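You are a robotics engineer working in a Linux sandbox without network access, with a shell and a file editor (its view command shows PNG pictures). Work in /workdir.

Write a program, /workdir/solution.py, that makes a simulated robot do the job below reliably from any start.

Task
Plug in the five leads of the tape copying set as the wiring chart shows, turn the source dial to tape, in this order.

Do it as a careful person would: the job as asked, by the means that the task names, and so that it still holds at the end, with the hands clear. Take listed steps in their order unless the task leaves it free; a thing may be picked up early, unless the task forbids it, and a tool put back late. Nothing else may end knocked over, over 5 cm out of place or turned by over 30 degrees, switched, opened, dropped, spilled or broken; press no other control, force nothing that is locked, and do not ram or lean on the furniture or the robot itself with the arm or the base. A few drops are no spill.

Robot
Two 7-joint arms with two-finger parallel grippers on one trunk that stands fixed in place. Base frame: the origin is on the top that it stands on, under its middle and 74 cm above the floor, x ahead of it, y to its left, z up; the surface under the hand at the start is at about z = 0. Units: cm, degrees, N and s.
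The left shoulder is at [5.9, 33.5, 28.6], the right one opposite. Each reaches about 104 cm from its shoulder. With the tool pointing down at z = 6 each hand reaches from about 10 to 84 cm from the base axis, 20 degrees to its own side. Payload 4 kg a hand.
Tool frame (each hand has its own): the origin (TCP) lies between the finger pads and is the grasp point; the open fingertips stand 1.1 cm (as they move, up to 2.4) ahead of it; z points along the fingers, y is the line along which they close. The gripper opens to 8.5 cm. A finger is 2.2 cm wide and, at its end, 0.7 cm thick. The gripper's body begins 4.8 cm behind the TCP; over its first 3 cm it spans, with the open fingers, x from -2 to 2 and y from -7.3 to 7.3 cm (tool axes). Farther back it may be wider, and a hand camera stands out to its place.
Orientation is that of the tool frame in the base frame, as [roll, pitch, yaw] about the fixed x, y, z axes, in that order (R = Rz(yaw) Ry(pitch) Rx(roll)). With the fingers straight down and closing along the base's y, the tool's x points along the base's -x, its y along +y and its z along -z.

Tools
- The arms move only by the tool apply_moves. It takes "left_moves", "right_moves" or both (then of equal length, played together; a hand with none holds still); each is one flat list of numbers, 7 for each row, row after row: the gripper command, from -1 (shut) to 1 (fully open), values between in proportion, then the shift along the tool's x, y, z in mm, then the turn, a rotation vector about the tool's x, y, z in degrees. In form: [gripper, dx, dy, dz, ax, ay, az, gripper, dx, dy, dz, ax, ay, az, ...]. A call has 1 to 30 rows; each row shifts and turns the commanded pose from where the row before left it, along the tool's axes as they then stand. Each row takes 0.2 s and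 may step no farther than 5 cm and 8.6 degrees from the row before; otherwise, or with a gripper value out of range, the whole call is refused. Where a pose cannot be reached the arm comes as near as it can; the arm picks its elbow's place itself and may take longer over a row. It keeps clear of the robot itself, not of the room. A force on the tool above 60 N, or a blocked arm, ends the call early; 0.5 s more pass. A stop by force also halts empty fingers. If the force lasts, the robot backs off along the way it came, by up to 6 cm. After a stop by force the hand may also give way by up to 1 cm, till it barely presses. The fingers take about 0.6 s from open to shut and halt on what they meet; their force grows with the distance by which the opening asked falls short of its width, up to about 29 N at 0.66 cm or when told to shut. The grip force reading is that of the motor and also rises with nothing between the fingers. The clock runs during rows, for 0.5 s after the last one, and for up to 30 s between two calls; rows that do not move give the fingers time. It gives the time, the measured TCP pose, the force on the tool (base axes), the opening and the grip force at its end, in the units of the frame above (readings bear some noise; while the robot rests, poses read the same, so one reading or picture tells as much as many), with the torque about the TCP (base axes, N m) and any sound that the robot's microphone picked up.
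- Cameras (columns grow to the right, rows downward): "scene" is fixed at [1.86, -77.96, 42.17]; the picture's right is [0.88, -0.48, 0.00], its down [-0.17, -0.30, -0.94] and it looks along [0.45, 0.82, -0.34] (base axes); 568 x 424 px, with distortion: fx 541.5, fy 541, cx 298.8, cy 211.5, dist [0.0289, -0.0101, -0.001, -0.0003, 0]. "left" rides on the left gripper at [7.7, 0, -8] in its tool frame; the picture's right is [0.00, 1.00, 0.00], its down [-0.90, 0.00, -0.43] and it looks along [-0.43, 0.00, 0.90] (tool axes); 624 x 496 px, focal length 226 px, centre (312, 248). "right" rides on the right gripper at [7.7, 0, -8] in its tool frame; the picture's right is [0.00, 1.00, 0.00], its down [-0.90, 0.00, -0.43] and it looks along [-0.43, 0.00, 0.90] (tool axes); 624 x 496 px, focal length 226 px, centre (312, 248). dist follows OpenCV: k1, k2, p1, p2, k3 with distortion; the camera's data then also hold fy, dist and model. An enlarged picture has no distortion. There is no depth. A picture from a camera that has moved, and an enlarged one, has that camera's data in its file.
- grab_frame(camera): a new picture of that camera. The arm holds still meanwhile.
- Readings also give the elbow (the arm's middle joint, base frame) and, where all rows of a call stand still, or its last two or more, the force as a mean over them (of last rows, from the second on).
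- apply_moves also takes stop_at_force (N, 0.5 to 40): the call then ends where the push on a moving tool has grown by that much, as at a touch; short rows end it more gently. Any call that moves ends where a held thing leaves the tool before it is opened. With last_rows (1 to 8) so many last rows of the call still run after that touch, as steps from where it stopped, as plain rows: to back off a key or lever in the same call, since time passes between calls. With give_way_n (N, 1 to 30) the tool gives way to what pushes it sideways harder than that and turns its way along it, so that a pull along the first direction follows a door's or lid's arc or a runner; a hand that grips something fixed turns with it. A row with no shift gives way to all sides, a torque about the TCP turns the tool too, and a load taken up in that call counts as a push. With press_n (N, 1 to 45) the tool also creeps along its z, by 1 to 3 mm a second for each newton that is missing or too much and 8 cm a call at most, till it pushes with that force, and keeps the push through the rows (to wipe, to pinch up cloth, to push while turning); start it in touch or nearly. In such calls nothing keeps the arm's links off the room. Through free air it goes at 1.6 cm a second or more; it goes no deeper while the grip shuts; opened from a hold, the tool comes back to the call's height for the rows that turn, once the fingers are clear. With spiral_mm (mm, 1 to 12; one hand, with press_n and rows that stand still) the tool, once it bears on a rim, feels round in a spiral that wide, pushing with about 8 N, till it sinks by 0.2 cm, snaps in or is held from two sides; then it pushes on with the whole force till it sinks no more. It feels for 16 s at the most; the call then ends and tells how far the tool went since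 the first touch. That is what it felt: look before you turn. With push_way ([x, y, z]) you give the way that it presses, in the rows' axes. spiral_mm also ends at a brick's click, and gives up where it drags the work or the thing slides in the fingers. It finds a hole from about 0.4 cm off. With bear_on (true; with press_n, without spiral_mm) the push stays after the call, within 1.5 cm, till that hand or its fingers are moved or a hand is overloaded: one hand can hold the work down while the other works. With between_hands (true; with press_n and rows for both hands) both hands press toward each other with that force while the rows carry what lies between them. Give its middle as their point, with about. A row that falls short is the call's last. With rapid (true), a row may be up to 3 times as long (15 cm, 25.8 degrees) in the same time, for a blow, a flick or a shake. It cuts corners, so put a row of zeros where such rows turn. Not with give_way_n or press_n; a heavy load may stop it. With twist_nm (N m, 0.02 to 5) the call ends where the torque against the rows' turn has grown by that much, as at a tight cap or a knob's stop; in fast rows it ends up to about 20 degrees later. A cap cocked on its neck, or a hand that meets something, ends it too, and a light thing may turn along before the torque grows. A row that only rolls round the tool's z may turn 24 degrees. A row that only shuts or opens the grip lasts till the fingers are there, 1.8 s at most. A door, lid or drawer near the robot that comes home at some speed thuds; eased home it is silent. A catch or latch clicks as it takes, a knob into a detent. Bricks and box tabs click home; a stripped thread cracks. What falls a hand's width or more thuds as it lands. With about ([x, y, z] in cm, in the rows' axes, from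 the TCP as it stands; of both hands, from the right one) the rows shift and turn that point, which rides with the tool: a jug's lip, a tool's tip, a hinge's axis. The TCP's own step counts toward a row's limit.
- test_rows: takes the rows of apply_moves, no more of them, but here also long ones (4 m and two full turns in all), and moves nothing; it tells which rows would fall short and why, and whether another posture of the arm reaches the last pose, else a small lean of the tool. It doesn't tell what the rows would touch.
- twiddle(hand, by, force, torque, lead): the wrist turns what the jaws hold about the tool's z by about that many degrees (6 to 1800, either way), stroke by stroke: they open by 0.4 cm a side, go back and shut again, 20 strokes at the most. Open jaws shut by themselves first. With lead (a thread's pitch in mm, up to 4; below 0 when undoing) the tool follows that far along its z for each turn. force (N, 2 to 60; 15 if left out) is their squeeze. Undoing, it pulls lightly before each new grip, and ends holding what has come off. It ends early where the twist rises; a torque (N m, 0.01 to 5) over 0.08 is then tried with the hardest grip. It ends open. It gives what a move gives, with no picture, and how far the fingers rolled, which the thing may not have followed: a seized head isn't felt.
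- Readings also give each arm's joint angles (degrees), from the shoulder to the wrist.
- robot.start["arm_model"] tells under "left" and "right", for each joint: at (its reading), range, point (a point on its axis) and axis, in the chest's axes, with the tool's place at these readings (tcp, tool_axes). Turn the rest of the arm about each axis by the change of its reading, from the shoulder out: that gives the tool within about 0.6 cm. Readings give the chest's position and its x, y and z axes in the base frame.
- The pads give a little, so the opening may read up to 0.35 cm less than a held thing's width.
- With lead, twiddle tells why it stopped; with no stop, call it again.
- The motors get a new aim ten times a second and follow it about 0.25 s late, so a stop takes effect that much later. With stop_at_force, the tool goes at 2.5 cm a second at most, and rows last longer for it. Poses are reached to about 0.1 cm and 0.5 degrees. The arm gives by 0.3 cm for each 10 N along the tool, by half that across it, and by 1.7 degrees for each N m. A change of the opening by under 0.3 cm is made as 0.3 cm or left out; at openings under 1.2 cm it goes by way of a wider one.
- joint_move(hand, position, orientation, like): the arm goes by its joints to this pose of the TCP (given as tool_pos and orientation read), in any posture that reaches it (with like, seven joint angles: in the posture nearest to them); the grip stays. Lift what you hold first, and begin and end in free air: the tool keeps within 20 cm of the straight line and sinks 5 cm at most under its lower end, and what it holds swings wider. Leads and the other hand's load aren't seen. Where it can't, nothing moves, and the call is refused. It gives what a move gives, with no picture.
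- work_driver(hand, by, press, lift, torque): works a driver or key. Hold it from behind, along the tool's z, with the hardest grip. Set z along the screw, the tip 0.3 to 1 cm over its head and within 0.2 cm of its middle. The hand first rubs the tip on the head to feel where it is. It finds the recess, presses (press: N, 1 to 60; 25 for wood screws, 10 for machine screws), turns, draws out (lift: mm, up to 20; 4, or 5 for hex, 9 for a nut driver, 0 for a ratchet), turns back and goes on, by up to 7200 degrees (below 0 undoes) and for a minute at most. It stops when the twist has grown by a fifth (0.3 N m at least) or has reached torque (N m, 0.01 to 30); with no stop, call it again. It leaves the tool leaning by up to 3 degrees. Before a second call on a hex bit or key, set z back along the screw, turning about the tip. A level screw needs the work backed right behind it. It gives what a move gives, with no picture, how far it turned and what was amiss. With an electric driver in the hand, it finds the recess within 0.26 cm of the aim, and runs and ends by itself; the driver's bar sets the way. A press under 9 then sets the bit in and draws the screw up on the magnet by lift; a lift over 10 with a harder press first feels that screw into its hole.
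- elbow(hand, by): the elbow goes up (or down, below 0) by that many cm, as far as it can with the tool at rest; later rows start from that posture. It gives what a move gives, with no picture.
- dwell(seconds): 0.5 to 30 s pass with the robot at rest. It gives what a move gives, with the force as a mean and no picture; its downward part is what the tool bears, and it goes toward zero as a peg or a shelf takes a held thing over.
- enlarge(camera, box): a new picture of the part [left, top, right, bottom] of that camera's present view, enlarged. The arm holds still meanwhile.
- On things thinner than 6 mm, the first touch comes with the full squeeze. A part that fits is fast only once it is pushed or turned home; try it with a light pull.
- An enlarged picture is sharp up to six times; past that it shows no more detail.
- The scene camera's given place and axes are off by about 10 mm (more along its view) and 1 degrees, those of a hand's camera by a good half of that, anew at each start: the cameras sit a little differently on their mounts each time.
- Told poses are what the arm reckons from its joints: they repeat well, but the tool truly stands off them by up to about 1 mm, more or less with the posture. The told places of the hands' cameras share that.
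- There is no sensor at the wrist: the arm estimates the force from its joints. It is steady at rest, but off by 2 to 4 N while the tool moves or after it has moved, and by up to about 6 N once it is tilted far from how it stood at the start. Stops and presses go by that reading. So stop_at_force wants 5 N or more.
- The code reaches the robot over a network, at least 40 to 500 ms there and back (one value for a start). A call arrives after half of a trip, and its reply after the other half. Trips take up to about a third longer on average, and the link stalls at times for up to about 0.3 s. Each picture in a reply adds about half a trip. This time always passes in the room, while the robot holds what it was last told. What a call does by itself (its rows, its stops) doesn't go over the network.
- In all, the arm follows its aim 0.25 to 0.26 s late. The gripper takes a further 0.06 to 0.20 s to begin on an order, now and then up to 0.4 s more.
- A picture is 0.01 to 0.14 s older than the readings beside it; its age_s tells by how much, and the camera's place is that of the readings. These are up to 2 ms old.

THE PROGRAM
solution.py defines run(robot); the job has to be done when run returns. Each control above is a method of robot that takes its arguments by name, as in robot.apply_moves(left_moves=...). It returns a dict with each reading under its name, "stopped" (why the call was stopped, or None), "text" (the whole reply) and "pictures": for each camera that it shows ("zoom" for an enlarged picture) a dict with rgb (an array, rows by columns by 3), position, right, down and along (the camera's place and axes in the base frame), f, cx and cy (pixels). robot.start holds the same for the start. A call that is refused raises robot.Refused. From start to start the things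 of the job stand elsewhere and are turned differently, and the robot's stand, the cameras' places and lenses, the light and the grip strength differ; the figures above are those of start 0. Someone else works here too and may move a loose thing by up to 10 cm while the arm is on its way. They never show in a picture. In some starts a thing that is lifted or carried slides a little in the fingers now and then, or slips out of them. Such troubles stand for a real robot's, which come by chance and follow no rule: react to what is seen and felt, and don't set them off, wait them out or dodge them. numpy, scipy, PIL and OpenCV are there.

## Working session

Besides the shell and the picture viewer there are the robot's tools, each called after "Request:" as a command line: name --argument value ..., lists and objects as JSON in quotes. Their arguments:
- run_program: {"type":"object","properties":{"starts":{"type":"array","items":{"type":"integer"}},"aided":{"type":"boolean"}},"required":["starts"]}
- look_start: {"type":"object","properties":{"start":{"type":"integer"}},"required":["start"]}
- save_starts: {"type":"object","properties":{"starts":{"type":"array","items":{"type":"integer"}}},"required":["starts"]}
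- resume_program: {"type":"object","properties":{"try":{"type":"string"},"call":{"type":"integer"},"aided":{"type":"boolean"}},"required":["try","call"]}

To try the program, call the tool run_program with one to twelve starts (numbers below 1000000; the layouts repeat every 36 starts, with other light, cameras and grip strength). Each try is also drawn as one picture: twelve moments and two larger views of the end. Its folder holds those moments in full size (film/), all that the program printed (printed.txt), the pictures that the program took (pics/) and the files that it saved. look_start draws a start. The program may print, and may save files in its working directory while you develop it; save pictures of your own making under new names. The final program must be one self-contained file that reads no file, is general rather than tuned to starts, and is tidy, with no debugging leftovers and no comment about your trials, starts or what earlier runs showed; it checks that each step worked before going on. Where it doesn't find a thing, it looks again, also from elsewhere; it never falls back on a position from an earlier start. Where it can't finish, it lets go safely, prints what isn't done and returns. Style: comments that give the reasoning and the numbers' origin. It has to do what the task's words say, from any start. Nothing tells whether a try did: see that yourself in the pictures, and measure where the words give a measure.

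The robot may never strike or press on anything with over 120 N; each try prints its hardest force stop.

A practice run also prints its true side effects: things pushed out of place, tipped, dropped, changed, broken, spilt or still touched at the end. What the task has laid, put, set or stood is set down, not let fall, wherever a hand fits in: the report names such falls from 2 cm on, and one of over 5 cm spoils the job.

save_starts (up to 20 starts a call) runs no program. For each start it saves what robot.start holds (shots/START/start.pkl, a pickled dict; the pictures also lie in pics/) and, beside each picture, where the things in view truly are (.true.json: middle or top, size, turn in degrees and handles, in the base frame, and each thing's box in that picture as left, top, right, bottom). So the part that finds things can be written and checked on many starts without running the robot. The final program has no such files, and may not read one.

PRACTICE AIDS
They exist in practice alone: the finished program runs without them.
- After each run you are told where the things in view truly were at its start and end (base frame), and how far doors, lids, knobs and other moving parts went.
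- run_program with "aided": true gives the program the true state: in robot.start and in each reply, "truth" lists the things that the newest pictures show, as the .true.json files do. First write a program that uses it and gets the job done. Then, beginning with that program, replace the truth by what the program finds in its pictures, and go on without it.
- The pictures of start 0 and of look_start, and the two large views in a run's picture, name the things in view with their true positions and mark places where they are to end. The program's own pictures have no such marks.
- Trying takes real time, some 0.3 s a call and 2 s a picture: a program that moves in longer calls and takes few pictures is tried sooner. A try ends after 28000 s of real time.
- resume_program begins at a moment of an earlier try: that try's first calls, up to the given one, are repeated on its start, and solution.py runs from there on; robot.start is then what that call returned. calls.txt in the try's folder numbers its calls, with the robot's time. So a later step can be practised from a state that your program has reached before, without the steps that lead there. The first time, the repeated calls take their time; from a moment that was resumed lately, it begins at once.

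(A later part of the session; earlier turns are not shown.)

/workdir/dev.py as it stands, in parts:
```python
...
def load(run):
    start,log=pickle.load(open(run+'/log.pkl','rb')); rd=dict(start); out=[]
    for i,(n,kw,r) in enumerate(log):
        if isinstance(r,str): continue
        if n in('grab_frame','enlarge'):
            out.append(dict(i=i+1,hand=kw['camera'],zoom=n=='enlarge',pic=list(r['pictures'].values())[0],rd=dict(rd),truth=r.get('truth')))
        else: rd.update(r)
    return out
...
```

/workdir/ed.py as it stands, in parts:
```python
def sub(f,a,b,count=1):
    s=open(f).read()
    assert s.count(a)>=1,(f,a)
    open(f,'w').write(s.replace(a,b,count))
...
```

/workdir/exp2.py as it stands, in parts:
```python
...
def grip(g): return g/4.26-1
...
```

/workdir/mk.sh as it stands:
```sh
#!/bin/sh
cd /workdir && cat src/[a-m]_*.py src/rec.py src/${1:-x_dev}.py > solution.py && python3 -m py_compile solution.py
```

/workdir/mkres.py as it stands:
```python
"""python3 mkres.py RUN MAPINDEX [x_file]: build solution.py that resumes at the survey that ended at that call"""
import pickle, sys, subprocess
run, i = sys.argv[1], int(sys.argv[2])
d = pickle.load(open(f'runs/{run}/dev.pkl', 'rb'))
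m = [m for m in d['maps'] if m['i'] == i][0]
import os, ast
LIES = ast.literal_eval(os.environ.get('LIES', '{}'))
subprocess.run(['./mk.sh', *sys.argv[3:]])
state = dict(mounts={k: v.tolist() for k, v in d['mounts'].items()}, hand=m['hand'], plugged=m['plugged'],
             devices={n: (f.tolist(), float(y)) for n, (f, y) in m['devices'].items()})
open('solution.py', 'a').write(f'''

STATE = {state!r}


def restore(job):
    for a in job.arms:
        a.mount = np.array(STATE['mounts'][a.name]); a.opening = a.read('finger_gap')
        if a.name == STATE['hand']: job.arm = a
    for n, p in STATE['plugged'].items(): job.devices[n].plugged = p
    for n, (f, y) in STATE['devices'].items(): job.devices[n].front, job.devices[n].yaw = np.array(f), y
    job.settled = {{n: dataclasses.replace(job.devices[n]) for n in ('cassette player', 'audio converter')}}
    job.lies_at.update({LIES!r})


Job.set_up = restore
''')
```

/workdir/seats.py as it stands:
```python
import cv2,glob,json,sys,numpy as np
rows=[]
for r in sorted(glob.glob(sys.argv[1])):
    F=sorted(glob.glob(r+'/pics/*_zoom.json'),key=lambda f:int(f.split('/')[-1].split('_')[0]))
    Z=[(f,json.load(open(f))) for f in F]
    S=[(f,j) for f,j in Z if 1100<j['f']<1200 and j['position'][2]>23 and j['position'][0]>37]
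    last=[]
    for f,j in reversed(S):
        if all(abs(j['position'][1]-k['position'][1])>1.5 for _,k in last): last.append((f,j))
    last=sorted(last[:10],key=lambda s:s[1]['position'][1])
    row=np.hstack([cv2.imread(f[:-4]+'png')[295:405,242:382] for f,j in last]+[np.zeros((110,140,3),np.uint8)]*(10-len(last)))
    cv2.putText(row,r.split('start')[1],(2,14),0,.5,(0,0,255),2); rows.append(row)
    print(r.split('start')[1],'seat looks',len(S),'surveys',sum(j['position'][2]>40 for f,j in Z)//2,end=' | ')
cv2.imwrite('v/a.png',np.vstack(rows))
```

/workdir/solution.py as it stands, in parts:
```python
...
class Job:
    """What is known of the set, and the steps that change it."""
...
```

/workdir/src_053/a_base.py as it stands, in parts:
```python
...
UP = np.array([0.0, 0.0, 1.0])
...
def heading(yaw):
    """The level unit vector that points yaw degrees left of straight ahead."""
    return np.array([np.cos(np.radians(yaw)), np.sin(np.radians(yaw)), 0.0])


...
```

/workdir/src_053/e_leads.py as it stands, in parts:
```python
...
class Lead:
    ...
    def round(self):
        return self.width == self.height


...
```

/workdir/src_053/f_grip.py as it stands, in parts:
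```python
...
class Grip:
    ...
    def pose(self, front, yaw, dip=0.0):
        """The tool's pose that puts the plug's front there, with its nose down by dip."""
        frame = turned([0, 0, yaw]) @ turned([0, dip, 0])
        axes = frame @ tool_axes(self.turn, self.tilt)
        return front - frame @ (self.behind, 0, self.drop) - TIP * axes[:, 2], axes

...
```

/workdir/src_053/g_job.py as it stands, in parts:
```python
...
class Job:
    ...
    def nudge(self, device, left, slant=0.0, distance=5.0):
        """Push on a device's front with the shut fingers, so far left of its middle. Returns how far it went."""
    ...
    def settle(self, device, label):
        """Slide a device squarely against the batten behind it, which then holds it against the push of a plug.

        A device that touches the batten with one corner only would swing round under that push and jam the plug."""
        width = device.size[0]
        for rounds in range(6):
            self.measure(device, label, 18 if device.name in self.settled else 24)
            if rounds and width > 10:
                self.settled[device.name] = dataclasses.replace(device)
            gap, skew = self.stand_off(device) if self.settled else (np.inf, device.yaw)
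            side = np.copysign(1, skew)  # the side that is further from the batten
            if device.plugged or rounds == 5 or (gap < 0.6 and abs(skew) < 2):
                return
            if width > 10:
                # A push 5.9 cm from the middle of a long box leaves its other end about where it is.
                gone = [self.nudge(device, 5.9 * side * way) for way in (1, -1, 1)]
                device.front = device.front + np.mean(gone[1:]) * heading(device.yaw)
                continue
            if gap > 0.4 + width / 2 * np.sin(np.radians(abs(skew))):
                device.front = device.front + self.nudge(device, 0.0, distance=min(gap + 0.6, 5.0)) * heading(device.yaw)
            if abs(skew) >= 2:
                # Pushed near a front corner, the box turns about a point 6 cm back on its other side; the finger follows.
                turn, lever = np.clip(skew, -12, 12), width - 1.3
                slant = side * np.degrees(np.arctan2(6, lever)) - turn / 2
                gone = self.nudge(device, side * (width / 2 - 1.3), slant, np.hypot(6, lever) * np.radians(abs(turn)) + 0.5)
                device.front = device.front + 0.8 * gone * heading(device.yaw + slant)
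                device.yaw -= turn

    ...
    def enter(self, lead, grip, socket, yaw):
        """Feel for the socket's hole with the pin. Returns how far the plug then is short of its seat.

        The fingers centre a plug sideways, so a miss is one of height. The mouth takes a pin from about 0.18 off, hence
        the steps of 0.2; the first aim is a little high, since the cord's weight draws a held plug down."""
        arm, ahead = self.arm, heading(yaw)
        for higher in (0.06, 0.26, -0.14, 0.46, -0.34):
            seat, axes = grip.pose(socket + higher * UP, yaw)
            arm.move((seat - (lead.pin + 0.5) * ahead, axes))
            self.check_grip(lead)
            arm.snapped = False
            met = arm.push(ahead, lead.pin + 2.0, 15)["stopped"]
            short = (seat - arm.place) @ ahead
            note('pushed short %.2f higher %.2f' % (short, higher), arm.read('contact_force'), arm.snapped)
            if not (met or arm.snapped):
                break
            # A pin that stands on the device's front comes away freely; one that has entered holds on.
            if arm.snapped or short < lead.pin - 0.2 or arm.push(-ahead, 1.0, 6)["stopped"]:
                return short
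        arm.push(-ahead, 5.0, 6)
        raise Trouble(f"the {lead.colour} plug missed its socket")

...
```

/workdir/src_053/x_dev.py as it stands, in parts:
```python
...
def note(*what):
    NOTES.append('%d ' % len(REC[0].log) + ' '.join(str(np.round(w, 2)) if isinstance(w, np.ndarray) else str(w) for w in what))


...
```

```bash
cd /workdir && cp final_f.py solution.py && python3 seats.py 'runs/057_*' && echo && python3 t38.py 'runs/057_*' && grep -H TROUBLE runs/057_*/notes.txt | cut -c10-200
```

```text
216055 seat looks 10 surveys 16 | 216074 seat looks 10 surveys 15 | 216115 seat looks 10 surveys 14 | 216155 seat looks 10 surveys 14 | 216194 seat looks 10 surveys 14 | 216239 seat looks 10 surveys 16 | 216278 seat looks 10 surveys 14 | 216317 seat looks 12 surveys 16 | 216355 seat looks 10 surveys 14 | 216393 seat looks 10 surveys 14 | 216400 seat looks 10 surveys 19 | 216441 seat looks 10 surveys 17 | 
drive 120
   gap [0.   0.   0.03 0.03 0.03 0.03 0.03]
   push at snap [26.5  26.7  27.7  28.7  29.62 31.   34.3 ]
   moved while unloading [-0.13 -0.1  -0.07 -0.06 -0.04 -0.03 -0.01]
   push after [-1.8   1.6   3.18  4.4   5.6   7.    8.1 ]
   moved on opening [-0.03 -0.01  0.    0.    0.01  0.24  0.28]
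True [ 0.03 29.8  -0.09  3.9   0.01] ('057_start216055', "('cassette player', 'PLAY L')")
True [ 0.03 27.9  -0.06  5.6   0.01] ('057_start216055', "('cassette player', 'PLAY R')")
True [ 0.03 29.9  -0.08  4.7   0.  ] ('057_start216055', "('cassette player', '9V IN')")
True [ 0.03 30.2  -0.09  3.4  -0.01] ('057_start216055', "('battery pack', '9V OUT')")
True [ 0.03 27.7  -0.09 -1.8  -0.01] ('057_start216055', "('disk drive', 'DATA')")
True [ 0.03 32.1  -0.04  4.8   0.01] ('057_start216055', "('audio converter', 'SPKR')")
True [ 0.03 29.4  -0.07  5.7   0.  ] ('057_start216055', "('small speaker', 'IN')")
True [ 0.03 28.8  -0.04  6.7   0.  ] ('057_start216074', "('cassette player', 'PLAY L')")
start216115/notes.txt:75 TROUBLE settle Trouble('the socket 9V OUT of the battery pack could not be made out')
start216115/notes.txt:82 TROUBLE settle Trouble('the socket 9V OUT of the battery pack could not be made out')
start216115/notes.txt:576 TROUBLE next_plug Trouble('joint_move was refused: it found no way there; nothing moved')
start216239/notes.txt:201 TROUBLE next_plug Unreachable('the right arm does not reach all the way from [34. -8.  5.]')
start216317/notes.txt:687 TROUBLE next_plug Trouble('the blue plug missed its socket')
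start216317/notes.txt:741 TROUBLE next_plug Trouble('the blue plug missed its socket')
start216400/notes.txt:498 TROUBLE next_plug Trouble('the fingers met something 0.2 cm above the table')
start216400/notes.txt:528 TROUBLE next_plug Trouble('the fingers met something 0.2 cm above the table')
```

View /workdir/v/a.png

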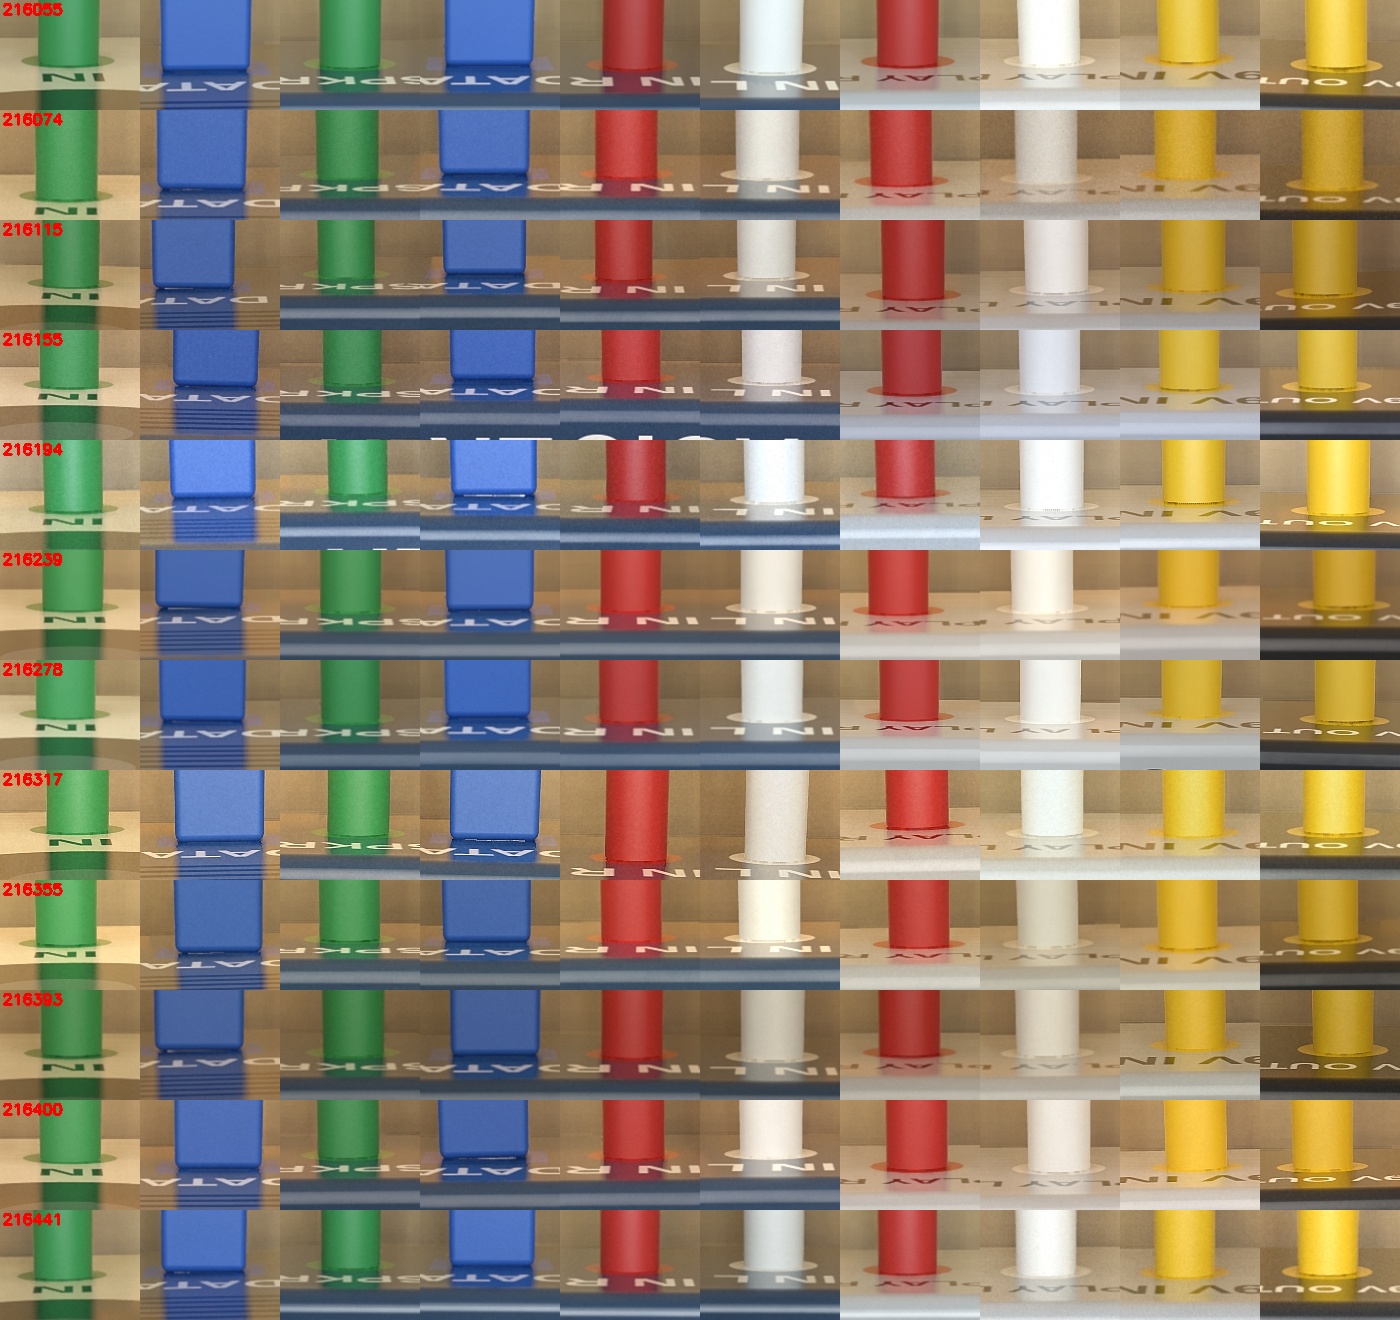

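```bash
cd /workdir && awk '$1>=625 && $1<=860' runs/057_start216317/notes.txt | grep -v "   step" | cut -c1-190; echo; awk '$1>=560 && $1<=600' runs/057_start216115/notes.txt | grep -v "   step" | cut -c1-190
```

```text
626 pushed short 0.10 higher 0.06 [-1.7, 0.7, -1.4] True
637 DONE ('battery pack', '9V OUT') [-6.0, 2.1, -2.6] [ 0.35  0.11 -0.15]
646 PLAN left blue ('audio converter', 'DATA') 9 cost 0.6
657 socket audio converter DATA [ 47.25 -12.3    3.78] yaw -0.7 pattern 0.2 like 0.79 share 1.00
663 stereo [ 37.28 -25.1    0.74] dip -1.8 apart 23 [0.93, 0.96]
663 plug [ 38.44 -24.52   0.5 ] yaw 27 dip -0
668 picked gap 1.73 high -0.02 grip 30.8
670 held -0.15 gap 1.67
673 pushed short 1.01 higher 0.06 [-0.9, 1.1, -2.2] False
676 pushed short 0.98 higher 0.26 [-0.2, 3.2, -2.3] False
679 pushed short 1.00 higher -0.14 [-0.7, 1.5, -2.5] False
682 pushed short 1.02 higher 0.46 [-2.1, 2.4, -1.9] False
685 pushed short 0.99 higher -0.34 [-1.8, 2.5, -3.2] False
687 TROUBLE next_plug Trouble('the blue plug missed its socket')
696 in socket ('audio converter', 'DATA') [2.91 3.42] yaw -27.0 like 0.00
700 PLAN left blue ('audio converter', 'DATA') 9 cost 0.3
711 socket audio converter DATA [ 47.24 -12.3    3.79] yaw -0.6 pattern -0.7 like 0.79 share 1.00
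717 stereo [ 39.43 -12.31   0.55] dip -0.0 apart 42 [0.92, 0.91]
717 plug [ 40.72 -12.14   0.5 ] yaw 8 dip -0
722 picked gap 1.67 high -0.00 grip 31.0
724 held -0.20 gap 1.67
727 pushed short 0.99 higher 0.06 [-0.8, 1.8, -4.0] False
730 pushed short 1.00 higher 0.26 [-0.7, 2.3, -2.7] False
733 pushed short 0.94 higher -0.14 [-0.8, 2.0, -3.1] False
736 pushed short 1.02 higher 0.46 [-1.7, 2.0, -3.1] False
739 pushed short 0.95 higher -0.34 [-1.8, 3.4, -2.4] False
741 TROUBLE next_plug Trouble('the blue plug missed its socket')
750 in socket ('audio converter', 'DATA') [2.4  0.01] yaw 0.8 like 0.04
754 PLAN right blue ('audio converter', 'DATA') 6 cost 1.5
763 socket audio converter DATA [ 47.03 -12.17   3.57] yaw -0.4 pattern -0.6 like 0.78 share 0.99
769 stereo [ 39.28 -11.91   0.4 ] dip -0.0 apart 42 [0.92, 0.91]
769 plug [ 40.56 -11.64   0.5 ] yaw 12 dip -0
774 picked gap 1.67 high 0.03 grip 30.7
776 held -0.22 gap 1.67
779 pushed short 0.59 higher 0.06 [0.5, 0.7, -0.9] False
789 DONE ('audio converter', 'DATA') [-4.3, 1.0, -1.3] [-0.11  0.03  0.04]
795 PLAN right blue ('disk drive', 'DATA') 9 cost 0.7
803 socket disk drive DATA [ 47.03 -23.41   3.52] yaw -0.5 pattern -0.5 like 0.89 share 1.00
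808 nudged disk drive at 0.0 slant 0 gone 0.1
817 socket disk drive DATA [ 47.06 -23.4    3.53] yaw 0.1 pattern -0.5 like 0.80 share 0.79
822 nudged disk drive at 0.0 slant 0 gone 0.1
831 socket disk drive DATA [ 46.96 -23.38   3.58] yaw -0.6 pattern 0.1 like 0.85 share 1.00
836 nudged disk drive at 0.0 slant 0 gone 0.2
845 socket disk drive DATA [ 46.98 -23.34   3.57] yaw -1.0 pattern -0.6 like 0.78 share 1.00
850 nudged disk drive at 0.0 slant 0 gone 0.2
855 nudged disk drive at -1.7 slant -51 gone 0.4

561 held 0.01 gap 1.68
564 pushed short -0.05 higher 0.06 [-2.8, 1.4, 0.0] True
572 DONE ('disk drive', 'DATA') [-5.6, 1.6, 0.3] [ 0.06 -0.39  0.06]
576 TROUBLE next_plug Trouble('joint_move was refused: it found no way there; nothing moved')
583 PLAN right green ('audio converter', 'SPKR') 3 cost 1.1
591 socket audio converter SPKR [ 47.13 -10.35   3.67] yaw 0.1 pattern 0.1 like 0.86 share 1.00
597 stereo [ 34.46 -43.23   0.76] dip -0.0 apart 36 [0.97, 0.97]
597 plug [ 35.69 -43.64   0.6 ] yaw -19 dip -0
```

```bash
cd /workdir && grep -h "pushed short" runs/057_*/notes.txt runs/052_*/notes.txt runs/047_*/notes.txt 2>/dev/null | awk '{print $6}' | sort | uniq -c; grep -c "missed its" runs/0[345]*/notes.txt | grep -v ":0"
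```

```text
      3 -0.14
      2 -0.34
    162 0.06
      4 0.26
      2 0.46
runs/031_start36/notes.txt:1
runs/031_start59/notes.txt:1
runs/031_start67/notes.txt:1
runs/042_start123/notes.txt:1
runs/057_start216317/notes.txt:2
```

```bash
cd /workdir && cat src/c_calib.py; for r in runs/057_*; do python3 - $r <<'E'
import sys,re,pickle,numpy as np
r=sys.argv[1]
start,log=pickle.load(open(r+'/log.pkl','rb'))
out={'left':[], 'right':[]}
for l in open(r+'/notes.txt'):
    m=re.match(r'(\d+) socket .*\[(.*)\] yaw',l)
    if m and int(m[1])>230: out[log[int(m[1])-1][1]['camera']].append([float(v) for v in m[2].split()])
print(r[-6:],{h:(len(v),np.round(np.median(v,0)[[0,2]],2).tolist(),np.round(np.std(v,0)[2],2)) for h,v in out.items() if v}, {k:np.round(v,2).tolist() for k,v in pickle.load(open(r+'/dev.pkl','rb'))['mounts'].items()})
E
done
```

```text
# ---------------------------------------------------------------- how each hand camera really sits

def soft(residuals, scale):
    """Residuals in units of scale, flattened as by a Cauchy loss so that stray ones count little."""
    return np.sign(residuals) * np.sqrt(np.log1p((residuals / scale) ** 2))


def matched_features(views):
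    """Rows of (view, other view, pixel, other pixel) for printed details that two views share."""
    sift = cv2.SIFT_create(1200, contrastThreshold=0.03, enable_precise_upscale=True)
    found = [sift.detectAndCompute(cv2.cvtColor(view.rgb, cv2.COLOR_RGB2GRAY), None) for view in views]
    rows = []
    for i, j in itertools.combinations(range(len(views)), 2):
        if min(len(found[i][0]), len(found[j][0])) < 2:
            continue
        pairs = [a for a, b in cv2.BFMatcher().knnMatch(found[i][1], found[j][1], k=2) if a.distance < 0.7 * b.distance]
        for pair in pairs:
            one, other = found[i][0][pair.queryIdx].pt, found[j][0][pair.trainIdx].pt
            a, b = views[i].rays(one), views[j].rays(other)
            depths = np.linalg.lstsq(np.stack([a, -b], 1), views[j].eye - views[i].eye, rcond=None)[0]
            here, there = views[i].eye + a * depths[0], views[j].eye + b * depths[1]
            # The gripper stays put in the picture, and the rays to a true detail pass within the mount's error.
            if np.hypot(one[0] - other[0], one[1] - other[1]) > 6 and depths.min() > 12 and depths.max() < 70 \
                    and np.linalg.norm(here - there) < 3 and here[2] > -3:
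                rows.append((i, j, *one, *other))
    return np.array(rows).reshape(-1, 6)


def fit_mount(views):
    """The camera's offset from its told pose: the one with which the rays to each detail meet. None if unsure."""
    matches = matched_features(views)
    if len(matches) < 150:  # the devices' print and the chart give many hundreds
        return None
    first, second = matches[:, 0].astype(int), matches[:, 1].astype(int)

    def misses(mount):
        fitted = [View(view.picture, mount) for view in views]
        eyes, a, b = np.array([view.eye for view in fitted]), np.zeros((len(first), 3)), np.zeros((len(first), 3))
        for index, view in enumerate(fitted):
            a[first == index] = view.rays(matches[first == index, 2:4])
            b[second == index] = view.rays(matches[second == index, 4:6])
        across_a, across_b = np.cross(eyes[second] - eyes[first], a), np.cross(eyes[second] - eyes[first], b)
        return FOCAL * (across_a * b).sum(1) / np.sqrt((across_a ** 2 + across_b ** 2).sum(1))

    mount = np.zeros(6)
    for pixels in (3.0, 1.0, 0.4):  # from the told pose's error of a degree down to the features' own
        mount = least_squares(misses, mount, loss="cauchy", f_scale=pixels).x
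    return mount if np.median(abs(misses(mount))) < 0.7 else None
216055 {'left': (6, [47.08, 3.74], np.float64(0.02)), 'right': (6, [47.02, 3.74], np.float64(0.04))} {'left': [0.97, -0.64, 0.03, -0.37, 0.34, -0.13], 'right': [-0.74, -0.68, 0.43, 0.09, 0.15, 0.05]}
216074 {'left': (6, [47.0, 3.74], np.float64(0.03)), 'right': (4, [47.1, 3.67], np.float64(0.01))} {'left': [0.1, 0.06, 0.18, 0.25, -0.73, -0.23], 'right': [0.29, -0.08, 0.69, 0.07, -0.24, -0.35]}
216115 {'left': (8, [46.95, 3.62], np.float64(0.03)), 'right': (3, [47.1, 3.71], np.float64(0.02))} {'left': [0.34, -0.21, 0.74, -0.22, -0.27, -0.1], 'right': [0.33, 0.73, -1.29, 0.04, -0.39, -0.04]}
216155 {'left': (7, [47.17, 3.76], np.float64(0.02)), 'right': (5, [47.18, 3.69], np.float64(0.02))} {'left': [0.69, 0.04, -0.42, -0.25, -0.05, -0.34], 'right': [0.41, 0.3, -0.67, 0.34, 0.15, -0.23]}
216194 {'left': (3, [47.11, 3.76], np.float64(0.03)), 'right': (7, [47.04, 3.64], np.float64(0.03))} {'left': [0.14, 0.35, 0.66, 0.23, -0.13, 0.12], 'right': [0.48, 0.55, -0.51, -0.09, 0.06, 0.26]}
216239 {'left': (6, [42.15, 3.66], np.float64(0.03)), 'right': (5, [42.14, 3.62], np.float64(0.03))} {'left': [-0.33, 0.26, 0.03, -0.14, -0.57, -0.09], 'right': [-0.19, 0.23, 0.1, 0.11, 0.02, -0.07]}
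216278 {'left': (8, [47.18, 3.68], np.float64(0.03)), 'right': (3, [47.15, 3.68], np.float64(0.02))} {'left': [0.03, 0.49, -0.28, 0.94, -0.45, -0.26], 'right': [0.17, 0.09, -0.32, 0.02, 0.12, -0.01]}
216317 {'left': (6, [47.26, 3.75], np.float64(0.03)), 'right': (24, [47.02, 3.56], np.float64(0.03))} {'left': [0.02, -0.21, 0.38, 0.28, -0.12, -0.19], 'right': [-0.32, -0.0, 0.71, 0.47, -0.35, 0.98]}
216355 {'left': (6, [47.1, 3.68], np.float64(0.06)), 'right': (5, [47.15, 3.58], np.float64(0.02))} {'left': [0.14, 0.31, -0.42, 0.2, 0.04, 0.83], 'right': [0.21, 0.51, 0.19, 0.33, 0.54, 0.36]}
216393 {'left': (6, [47.11, 3.7], np.float64(0.01)), 'right': (5, [47.02, 3.58], np.float64(0.03))} {'left': [0.35, -0.45, -0.33, -0.37, 0.21, 0.38], 'right': [-0.21, -0.11, 0.49, 0.18, 0.38, 0.13]}
216400 {'left': (7, [42.05, 3.76], np.float64(0.02)), 'right': (8, [42.12, 3.76], np.float64(0.09))} {'left': [-0.07, 0.49, 0.09, 0.0, 0.18, 0.96], 'right': [0.14, -0.2, 0.23, -0.43, -0.55, 0.32]}
216441 {'left': (5, [47.03, 3.78], np.float64(0.04)), 'right': (6, [47.11, 3.66], np.float64(0.03))} {'left': [-0.09, -0.68, -0.32, 0.25, -0.41, -0.04], 'right': [-0.0, 0.1, -0.55, 0.17, -0.38, -0.27]}
```

```bash
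cd /workdir && grep -E "socket |pushed short|nudged" runs/057_start216317/notes.txt | grep -v "in socket" | cut -c1-120 | head -90
```

```text
40 socket cassette player REC R [45.6  16.23  3.76] yaw -2.7 pattern -1.0 like 0.85 share 1.00
45 nudged cassette player at -5.9 slant 0 gone 1.7
50 nudged cassette player at 5.9 slant 0 gone 0.9
55 nudged cassette player at -5.9 slant 0 gone 1.8
64 socket cassette player REC R [47.05 15.91  3.75] yaw 1.1 pattern 0.0 like 0.84 share 1.00
71 socket battery pack 9V OUT [46.45 33.68  3.71] yaw -12.7 pattern 0.0 like 0.76 share 1.00
76 nudged battery pack at -2.2 slant -40 gone 2.1
85 socket battery pack 9V OUT [47.16 31.98  3.69] yaw -2.5 pattern -0.7 like 0.83 share 1.00
90 nudged battery pack at -2.2 slant -45 gone 0.6
99 socket battery pack 9V OUT [47.34 31.49  3.69] yaw 0.2 pattern 1.1 like 0.81 share 1.00
137 socket audio converter MIC [46.3  -8.25  3.58] yaw 0.0 pattern 0.0 like 0.84 share 1.00
142 nudged audio converter at -5.9 slant 0 gone 0.7
147 nudged audio converter at 5.9 slant 0 gone 0.8
152 nudged audio converter at -5.9 slant 0 gone 0.9
161 socket audio converter MIC [47.02 -8.24  3.57] yaw -0.0 pattern 0.0 like 0.83 share 1.00
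168 socket small speaker IN [ 44.34 -32.67   3.49] yaw -6.7 pattern 0.0 like 0.76 share 1.00
173 nudged small speaker at 0.0 slant 0 gone 2.5
178 nudged small speaker at -3.2 slant -34 gone 1.2
187 socket small speaker IN [ 47.01 -34.06   3.52] yaw 0.3 pattern 1.1 like 0.89 share 1.00
192 nudged small speaker at 0.0 slant 0 gone 0.1
201 socket small speaker IN [ 47.03 -33.97   3.52] yaw 0.5 pattern 0.3 like 0.89 share 1.00
206 nudged small speaker at 0.0 slant 0 gone 0.1
215 socket small speaker IN [ 47.08 -33.97   3.49] yaw 0.8 pattern 0.5 like 0.89 share 1.00
220 nudged small speaker at 0.0 slant 0 gone 0.0
229 socket small speaker IN [ 46.99 -33.96   3.55] yaw -0.1 pattern 0.8 like 0.89 share 1.00
234 nudged small speaker at 0.0 slant 0 gone 0.1
243 socket small speaker IN [ 47.01 -33.97   3.56] yaw 0.9 pattern -0.1 like 0.89 share 0.94
250 socket disk drive DATA [ 46.85 -23.27   3.59] yaw -0.9 pattern 0.0 like 0.72 share 1.00
255 nudged disk drive at 0.0 slant 0 gone 0.3
260 nudged disk drive at -1.7 slant -51 gone 0.4
269 socket disk drive DATA [ 46.95 -23.47   3.58] yaw 0.2 pattern 1.1 like 0.86 share 1.00
274 nudged disk drive at 0.0 slant 0 gone 0.2
283 socket disk drive DATA [ 46.92 -23.45   3.6 ] yaw -0.2 pattern 0.2 like 0.89 share 1.00
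288 nudged disk drive at 0.0 slant 0 gone 0.2
297 socket disk drive DATA [ 46.98 -23.43   3.57] yaw -0.0 pattern -0.2 like 0.87 share 1.00
302 nudged disk drive at 0.0 slant 0 gone 0.1
311 socket disk drive DATA [ 46.98 -23.43   3.57] yaw 0.4 pattern -0.0 like 0.90 share 0.79
316 nudged disk drive at 0.0 slant 0 gone 0.1
325 socket disk drive DATA [ 47.01 -23.4    3.54] yaw -0.5 pattern 0.4 like 0.81 share 1.00
394 socket cassette player PLAY L [46.93 11.51  3.57] yaw 1.0 pattern 1.0 like 0.84 share 1.00
410 pushed short 0.48 higher 0.06 [1.0, 0.3, -1.0] False
436 socket audio converter IN L [47.04 -0.85  3.56] yaw 0.2 pattern 0.0 like 0.80 share 1.00
452 pushed short 0.63 higher 0.06 [0.6, -0.1, -1.8] False
485 socket audio converter IN R [47.08 -4.47  3.56] yaw 0.2 pattern -2.0 like 0.75 share 1.00
502 pushed short 0.58 higher 0.06 [1.4, 0.4, -3.9] False
530 socket cassette player PLAY R [47.29  7.81  3.73] yaw -0.0 pattern 0.0 like 0.83 share 1.00
546 pushed short 0.61 higher 0.06 [-1.0, 4.7, -3.1] False
572 socket cassette player 9V IN [47.28 23.65  3.71] yaw -0.1 pattern -0.0 like 0.75 share 1.00
588 pushed short 0.68 higher 0.06 [-2.0, 3.8, -1.3] False
610 socket battery pack 9V OUT [47.28 31.5   3.7 ] yaw 0.2 pattern 0.2 like 0.81 share 1.00
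626 pushed short 0.10 higher 0.06 [-1.7, 0.7, -1.4] True
657 socket audio converter DATA [ 47.25 -12.3    3.78] yaw -0.7 pattern 0.2 like 0.79 share 1.00
673 pushed short 1.01 higher 0.06 [-0.9, 1.1, -2.2] False
676 pushed short 0.98 higher 0.26 [-0.2, 3.2, -2.3] False
679 pushed short 1.00 higher -0.14 [-0.7, 1.5, -2.5] False
682 pushed short 1.02 higher 0.46 [-2.1, 2.4, -1.9] False
685 pushed short 0.99 higher -0.34 [-1.8, 2.5, -3.2] False
711 socket audio converter DATA [ 47.24 -12.3    3.79] yaw -0.6 pattern -0.7 like 0.79 share 1.00
727 pushed short 0.99 higher 0.06 [-0.8, 1.8, -4.0] False
730 pushed short 1.00 higher 0.26 [-0.7, 2.3, -2.7] False
733 pushed short 0.94 higher -0.14 [-0.8, 2.0, -3.1] False
736 pushed short 1.02 higher 0.46 [-1.7, 2.0, -3.1] False
739 pushed short 0.95 higher -0.34 [-1.8, 3.4, -2.4] False
763 socket audio converter DATA [ 47.03 -12.17   3.57] yaw -0.4 pattern -0.6 like 0.78 share 0.99
779 pushed short 0.59 higher 0.06 [0.5, 0.7, -0.9] False
803 socket disk drive DATA [ 47.03 -23.41   3.52] yaw -0.5 pattern -0.5 like 0.89 share 1.00
808 nudged disk drive at 0.0 slant 0 gone 0.1
817 socket disk drive DATA [ 47.06 -23.4    3.53] yaw 0.1 pattern -0.5 like 0.80 share 0.79
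822 nudged disk drive at 0.0 slant 0 gone 0.1
831 socket disk drive DATA [ 46.96 -23.38   3.58] yaw -0.6 pattern 0.1 like 0.85 share 1.00
836 nudged disk drive at 0.0 slant 0 gone 0.2
845 socket disk drive DATA [ 46.98 -23.34   3.57] yaw -1.0 pattern -0.6 like 0.78 share 1.00
850 nudged disk drive at 0.0 slant 0 gone 0.2
855 nudged disk drive at -1.7 slant -51 gone 0.4
864 socket disk drive DATA [ 46.97 -23.53   3.56] yaw 0.5 pattern 1.1 like 0.79 share 0.99
869 nudged disk drive at 0.0 slant 0 gone 0.2
878 socket disk drive DATA [ 46.94 -23.49   3.59] yaw 0.3 pattern 0.5 like 0.80 share 1.00
894 pushed short 0.09 higher 0.06 [-2.0, 0.6, -0.2] True
915 socket audio converter SPKR [ 47.05 -16.09   3.54] yaw 1.9 pattern -0.4 like 0.42 share 0.75
931 pushed short 0.63 higher 0.06 [-0.7, 1.8, -1.7] False
954 socket small speaker IN [ 47.04 -33.98   3.52] yaw -0.1 pattern 0.9 like 0.89 share 1.00
959 nudged small speaker at 0.0 slant 0 gone 0.1
968 socket small speaker IN [ 47.04 -33.99   3.52] yaw 0.1 pattern -0.1 like 0.89 share 1.00
973 nudged small speaker at 0.0 slant 0 gone 0.1
982 socket small speaker IN [ 47.02 -33.97   3.54] yaw -0.1 pattern 0.1 like 0.88 share 1.00
987 nudged small speaker at 0.0 slant 0 gone 0.1
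996 socket small speaker IN [ 47.07 -33.99   3.53] yaw -0.1 pattern -0.1 like 0.89 share 0.69
1001 nudged small speaker at 0.0 slant 0 gone 0.0
1010 socket small speaker IN [ 47.11 -33.99   3.47] yaw 0.7 pattern -0.1 like 0.89 share 0.99
1015 nudged small speaker at 0.0 slant 0 gone 0.0
```

```bash
cd /workdir && grep -c nudged runs/057_*/notes.txt | tr '\n' ' '; python3 - <<'E'
from ed import *
sub(G,'''        width = device.size[0]
        for rounds in range(6):''','''        width, backed = device.size[0], False  # backed: it has not yielded to a push, which counts for more than the line
        for rounds in range(6):''')
sub(G,"(gap < 0.6 and abs(skew) < 2):","((gap < 0.6 or backed) and abs(skew) < 2):")
sub(G,'''                device.front = device.front + np.mean(gone[1:]) * heading(device.yaw)
''','''                device.front = device.front + np.mean(gone[1:]) * heading(device.yaw)
                backed = max(gone) < 0.3
''')
sub(G,'''                device.front = device.front + self.nudge(device, 0.0, distance=min(gap + 0.6, 5.0)) * heading(device.yaw)
''','''                gone = self.nudge(device, 0.0, distance=min(gap + 0.6, 5.0))
                device.front = device.front + gone * heading(device.yaw)
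                backed = gone < 0.3 and abs(skew) < 2
''')
sub(G,'''        The fingers centre a plug sideways, so a miss is one of height. The mouth takes a pin from about 0.18 off, hence
        the steps of 0.2; the first aim is a little high, since the cord's weight draws a held plug down."""
        arm, ahead = self.arm, heading(yaw)
        for higher in (0.06, 0.26, -0.14, 0.46, -0.34):
            seat, axes = grip.pose(socket + higher * UP, yaw)
''','''        The fingers centre a plug sideways, so a miss is mostly one of height. The mouth takes a pin from about 0.18 off,
        hence the steps of 0.2; all aims are a little high, since the cord's weight draws a held plug down."""
        arm, ahead = self.arm, heading(yaw)
        for left, up in ((0, 0), (0, 1), (0, -1), (1, 0), (-1, 0), (0, 2), (0, -2), (1, 1), (-1, 1), (1, -1), (-1, -1)):
            seat, axes = grip.pose(socket + 0.2 * left * heading(yaw + 90) + (0.2 * up + 0.06) * UP, yaw)
''')
sub(G,"note('pushed short %.2f higher %.2f' % (short, higher), ","note('pushed short %.2f at' % short, left, up, ")
import pickle
d=pickle.load(open('runs/057_start216317/dev.pkl','rb'))
print([(m['i'],m['cell'],m['hand']) for m in d['maps'] if 600<m['i']<720])
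E
grep -n "def restore" -A12 mkres.py | head -20; cat src/x_dev.py | head -5
```

```text
runs/057_start216055/notes.txt:10 runs/057_start216074/notes.txt:6 runs/057_start216115/notes.txt:7 runs/057_start216155/notes.txt:9 runs/057_start216194/notes.txt:6 runs/057_start216239/notes.txt:8 runs/057_start216278/notes.txt:12 runs/057_start216317/notes.txt:31 runs/057_start216355/notes.txt:7 runs/057_start216393/notes.txt:13 runs/057_start216400/notes.txt:10 runs/057_start216441/notes.txt:13 [(602, 0.1, 'left'), (613, 0.05, 'left'), (616, 0.05, 'left'), (646, 0.1, 'right'), (660, 0.05, 'left'), (663, 0.05, 'left'), (700, 0.1, 'right'), (714, 0.05, 'left'), (717, 0.05, 'left')]
16:def restore(job):
17-    for a in job.arms:
18-        a.mount = np.array(STATE['mounts'][a.name]); a.opening = a.read('finger_gap')
19-        if a.name == STATE['hand']: job.arm = a
20-    for n, p in STATE['plugged'].items(): job.devices[n].plugged = p
21-    for n, (f, y) in STATE['devices'].items(): job.devices[n].front, job.devices[n].yaw = np.array(f), y
22-    job.settled = {{n: dataclasses.replace(job.devices[n]) for n in ('cassette player', 'audio converter')}}
23-    job.lies_at.update({LIES!r})
24-
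25-
26-Job.set_up = restore
27-''')


NOTES = []
import time
T0 = time.time()
```

```bash
cd /workdir && LIES="{'blue':-28,'green':-50}" python3 mkres.py 057_start216317 646 && tail -15 solution.py | cut -c1-200
```

```text
STATE = {'mounts': {'left': [0.023315770833200144, -0.2069438349784612, 0.3831456117302604, 0.28092289994573233, -0.1176658012189187, -0.19111276337692798], 'right': [-0.31999712021477994, -0.00369508


def restore(job):
    for a in job.arms:
        a.mount = np.array(STATE['mounts'][a.name]); a.opening = a.read('finger_gap')
        if a.name == STATE['hand']: job.arm = a
    for n, p in STATE['plugged'].items(): job.devices[n].plugged = p
    for n, (f, y) in STATE['devices'].items(): job.devices[n].front, job.devices[n].yaw = np.array(f), y
    job.settled = {n: dataclasses.replace(job.devices[n]) for n in ('cassette player', 'audio converter')}
    job.lies_at.update({'blue': -28, 'green': -50})


Job.set_up = restore
```

Request:
resume_program --try "057_start216317" --call 646

```text
start 216317: the program ran to its end; ended at 1515 s after 236 calls; force stops 0; side effects: none; picture: runs/058_start216317/film.png
truly, at the start (base frame, cm): red lead middle [27.1, 24.3, 0.3]; red plug middle [38.7, 27.9, 0.6], turned -86.0 degrees; red plug middle [39.3, 21.6, 0.6], turned -96.0 degrees; yellow lead middle [18.8, 15.8, 0.3]; yellow plug middle [30.7, 13.6, 0.6], turned -112.0 degrees; yellow plug middle [28.0, 8.3, 0.6], turned -118.0 degrees; green lead middle [28.1, 3.4, 0.3]; green plug middle [40.3, 1.8, 0.6], turned -112.0 degrees; green plug middle [37.8, -4.1, 0.6], turned -112.0 degrees; white lead middle [27.6, -11.7, 0.3]; white plug middle [39.7, -9.3, 0.6], turned -94.0 degrees; white plug middle [39.2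, -15.7, 0.6], turned -94.0 degrees; blue lead middle [27.9, -33.0, 0.3]; blue plug middle [36.9, -25.0, 0.5], turned -64.0 degrees; blue plug middle [39.8, -30.7, 0.5], turned -64.0 degrees; source dial middle [52.3, -8.4, 8.1], turned to 0.0 degrees (shut 0.0, open 120.0)
truly, at the end (base frame, cm): red lead middle [34.4, 1.7, 1.9]; red plug middle [45.9, 7.9, 3.6], turned -90.0 degrees; red plug middle [45.9, -4.5, 3.6], turned -90.0 degrees; yellow lead middle [34.4, 27.1, 1.5]; yellow plug middle [45.7, 31.6, 3.5], turned -90.0 degrees; yellow plug middle [45.7, 23.7, 3.6], turned -90.0 degrees; green lead middle [34.9, -24.8, 1.6]; green plug middle [45.9, -16.1, 3.6], turned -90.0 degrees; green plug middle [45.9, -33.9, 3.6], turned -90.0 degrees; white lead middle [34.4, 5.3, 1.8]; white plug middle [45.9, 11.7, 3.6], turned -90.0 degrees; white plug middle [45.9, -0.9, 3.6], turned -90.0 degrees; blue lead middle [34.3, -17.6, 1.7]; blue plug middle [45.7, -12.3, 3.6], turned -89.0 degrees; blue plug middle [45.7, -23.3, 3.5], turned -91.0 degrees; source dial middle [53.0, -8.5, 8.1], turned to 120.0 degrees (shut 0.0, open 120.0)
truly, parts that move: source dial turns from 0 (shut) to 120 (open) degrees: 0 at the start, 0 to 120 on the way, 120 at the end
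real 1670 seated 10 dial True started 0 troubles 0
```

```bash
cd /workdir && cp final_f.py solution.py; grep -v "   step" runs/058_start216317/notes.txt | cut -c1-140; grep "   step" runs/058_start216317/notes.txt | head -12
```

```text
4 PLAN left blue ('audio converter', 'DATA') 9 cost 0.6
15 socket audio converter DATA [ 47.23 -12.3    3.78] yaw -0.3 pattern 0.2 like 0.78 share 1.00
21 stereo [ 37.29 -25.11   0.66] dip -0.0 apart 23 [0.93, 0.96]
21 plug [ 38.46 -24.54   0.5 ] yaw 26 dip -0
26 picked gap 1.73 high -0.02 grip 30.3
28 held -0.19 gap 1.67
31 pushed short 1.00 at 0 0 [-0.9, 2.7, -2.3] False
34 pushed short 0.58 at 0 1 [-1.7, 2.1, -3.1] False
43 DONE ('audio converter', 'DATA') [-3.8, 4.1, -4.9] [-0.11  0.16  0.12]
52 PLAN right blue ('disk drive', 'DATA') 9 cost 0.7
60 socket disk drive DATA [ 46.96 -23.42   3.57] yaw -0.4 pattern -0.5 like 0.78 share 1.00
66 stereo [ 40.02 -30.36   0.4 ] dip 1.0 apart 42 [0.9, 0.92]
66 plug [ 41.12 -31.04   0.5 ] yaw -32 dip 0
71 picked gap 1.67 high 0.01 grip 30.8
73 held -0.26 gap 1.67
76 pushed short 0.50 at 0 0 [0.7, 2.1, -3.4] False
85 DONE ('disk drive', 'DATA') [-4.0, -0.4, -1.1] [-0.07  0.11 -0.03]
91 PLAN right green ('audio converter', 'SPKR') 9 cost 0.4
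109 socket audio converter SPKR [ 47.12 -16.1    3.51] yaw -0.0 pattern -0.3 like 0.38 share 0.75
115 stereo [ 40.09 -50.72   0.68] dip 6.7 apart 42 [0.97, 0.97]
115 plug [ 41.28 -51.22   0.58] yaw -23 dip 7
120 picked gap 1.19 high 0.05 grip 30.1
122 held -0.10 gap 1.16
125 pushed short 0.55 at 0 0 [2.6, 3.9, -2.8] False
135 DONE ('audio converter', 'SPKR') [-4.0, 1.1, -2.9] [ 0.15  0.07 -0.13]
141 PLAN right green ('small speaker', 'IN') 6 cost 2.8
149 socket small speaker IN [ 47.08 -34.     3.52] yaw 0.3 pattern 0.9 like 0.90 share 1.00
155 stereo [ 31.45 -44.82   0.59] dip -0.0 apart 42 [0.94, 0.97]
155 plug [ 31.69 -46.1    0.6 ] yaw -80 dip -0
160 picked gap 1.19 high 0.04 grip 30.8
162 held -0.22 gap 1.16
165 pushed short 0.61 at 0 0 [0.7, 0.2, -3.8] False
176 DONE ('small speaker', 'IN') [-2.7, 0.6, -3.8] [ 0.33  0.02 -0.09]
181 in socket ('small speaker', 'IN') [ 0.03 -0.03] yaw -0.0 like 0.97
184 in socket ('disk drive', 'DATA') [ 0.03 -0.1 ] yaw -0.0 like 0.98
187 in socket ('audio converter', 'SPKR') [ 0.03 -0.08] yaw 0.7 like 0.97
190 in socket ('audio converter', 'DATA') [ 0.03 -0.05] yaw 0.7 like 0.96
193 in socket ('audio converter', 'IN R') [ 0.03 -0.1 ] yaw -0.0 like 0.99
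196 in socket ('audio converter', 'IN L') [ 0.03 -0.07] yaw -0.0 like 0.98
199 in socket ('cassette player', 'PLAY R') [ 0.03 -0.03] yaw -0.0 like 0.96
205 in socket ('cassette player', 'PLAY L') [0.03 0.1 ] yaw -0.0 like 0.98
208 in socket ('cassette player', '9V IN') [0.03 0.05] yaw 0.7 like 0.97
211 in socket ('battery pack', '9V OUT') [0.03 0.03] yaw -0.0 like 0.97
220 socket audio converter MIC [47.22 -8.39  3.8 ] yaw -0.0 pattern -0.0 like 0.88 share 1.00
223 dial [0.24 0.15] 0.27 1.35 60.0
228 dial gap 1.19 left [-1.8, 3.2, -1.7]
229 turned [179.9, -0.6, 119.2] [-0.09, -0.01, 0.81] [-5.6, 8.0, -1.7]
234 dial [ 0.22 -0.19] 0.26 1.35 -60.0
35    step [-0.01  0.02 -0.01] [-7.1, 2.4, -1.2]  
36    step [-0.    0.03  0.  ] [-11.0, 2.6, -0.1]  
37    step [0.01 0.03 0.01] [-15.4, 3.1, 1.1]  
38    step [0.07 0.03 0.03] [-16.5, 3.2, 0.6]  
39    step [0.12 0.04 0.04] [-20.1, 3.4, 2.1]  
40    step [0.49 0.08 0.01] [-18.0, 1.1, -2.1] True 
41    step [0.49 0.07 0.01] [-23.1, 2.9, 0.6] True 
42    step [0.51 0.06 0.02] [-26.8, 2.9, 1.2] True 
77    step [-0.01  0.03  0.  ] [-4.9, -0.2, 2.0]  
78    step [0.02 0.03 0.01] [-9.1, 1.3, 1.3]  
79    step [0.03 0.03 0.03] [-14.7, -0.7, 3.2]  
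80    step [0.44 0.13 0.03] [-11.9, 1.7, 0.0] True 
```

```bash
cd /workdir && LIES="{'blue':-28,'green':-50}" python3 mkres.py 057_start216317 646 && cat >> solution.py <<'E'

_enter, _errors = Job.enter, [-0.15, 0.35, -0.35, 0.35, 0, 0, 0, 0, 0, 0]
def enter(self, lead, grip, socket, yaw):
    return _enter(self, lead, grip, socket + _errors.pop(0) * heading(yaw + 90), yaw)
Job.enter = enter
E
python3 -m py_compile solution.py
```

```text
(no output)
```

Request:
resume_program --try "057_start216317" --call 646

```text
start 216317: the program ran to its end; ended at 1600 s after 283 calls; force stops 0; side effects: none; picture: runs/059_start216317/film.png
truly, at the start (base frame, cm): red lead middle [27.1, 24.3, 0.3]; red plug middle [38.7, 27.9, 0.6], turned -86.0 degrees; red plug middle [39.3, 21.6, 0.6], turned -96.0 degrees; yellow lead middle [18.8, 15.8, 0.3]; yellow plug middle [30.7, 13.6, 0.6], turned -112.0 degrees; yellow plug middle [28.0, 8.3, 0.6], turned -118.0 degrees; green lead middle [28.1, 3.4, 0.3]; green plug middle [40.3, 1.8, 0.6], turned -112.0 degrees; green plug middle [37.8, -4.1, 0.6], turned -112.0 degrees; white lead middle [27.6, -11.7, 0.3]; white plug middle [39.7, -9.3, 0.6], turned -94.0 degrees; white plug middle [39.2, -15.7, 0.6], turned -94.0 degrees; blue lead middle [27.9, -33.0, 0.3]; blue plug middle [36.9, -25.0, 0.5], turned -64.0 degrees; blue plug middle [39.8, -30.7, 0.5], turned -64.0 degrees; source dial middle [52.3, -8.4, 8.1], turned to 0.0 degrees (shut 0.0, open 120.0)
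truly, at the end (base frame, cm): red lead middle [34.4, 1.7, 1.9]; red plug middle [45.9, 7.9, 3.6], turned -90.0 degrees; red plug middle [45.9, -4.4, 3.6], turned -90.0 degrees; yellow lead middle [34.4, 27.1, 1.5]; yellow plug middle [45.7, 31.6, 3.5], turned -90.0 degrees; yellow plug middle [45.7, 23.7, 3.6], turned -90.0 degrees; green lead middle [34.9, -24.6, 1.7]; green plug middle [45.9, -16.0, 3.6], turned -90.0 degrees; green plug middle [45.9, -33.9, 3.6], turned -90.0 degrees; white lead middle [34.4, 5.4, 1.8]; white plug middle [45.9, 11.7, 3.6], turned -90.0 degrees; white plug middle [45.9, -0.8, 3.6], turned -90.0 degrees; blue lead middle [34.3, -17.5, 1.7]; blue plug middle [45.7, -12.1, 3.6], turned -90.0 degrees; blue plug middle [45.6, -23.2, 3.5], turned -92.0 degrees; source dial middle [53.0, -8.4, 8.1], turned to 120.0 degrees (shut 0.0, open 120.0)
truly, parts that move: source dial turns from 0 (shut) to 120 (open) degrees: 0 at the start, 0 to 120 on the way, 120 at the end
real 678 seated 10 dial True started 0 troubles 0
```

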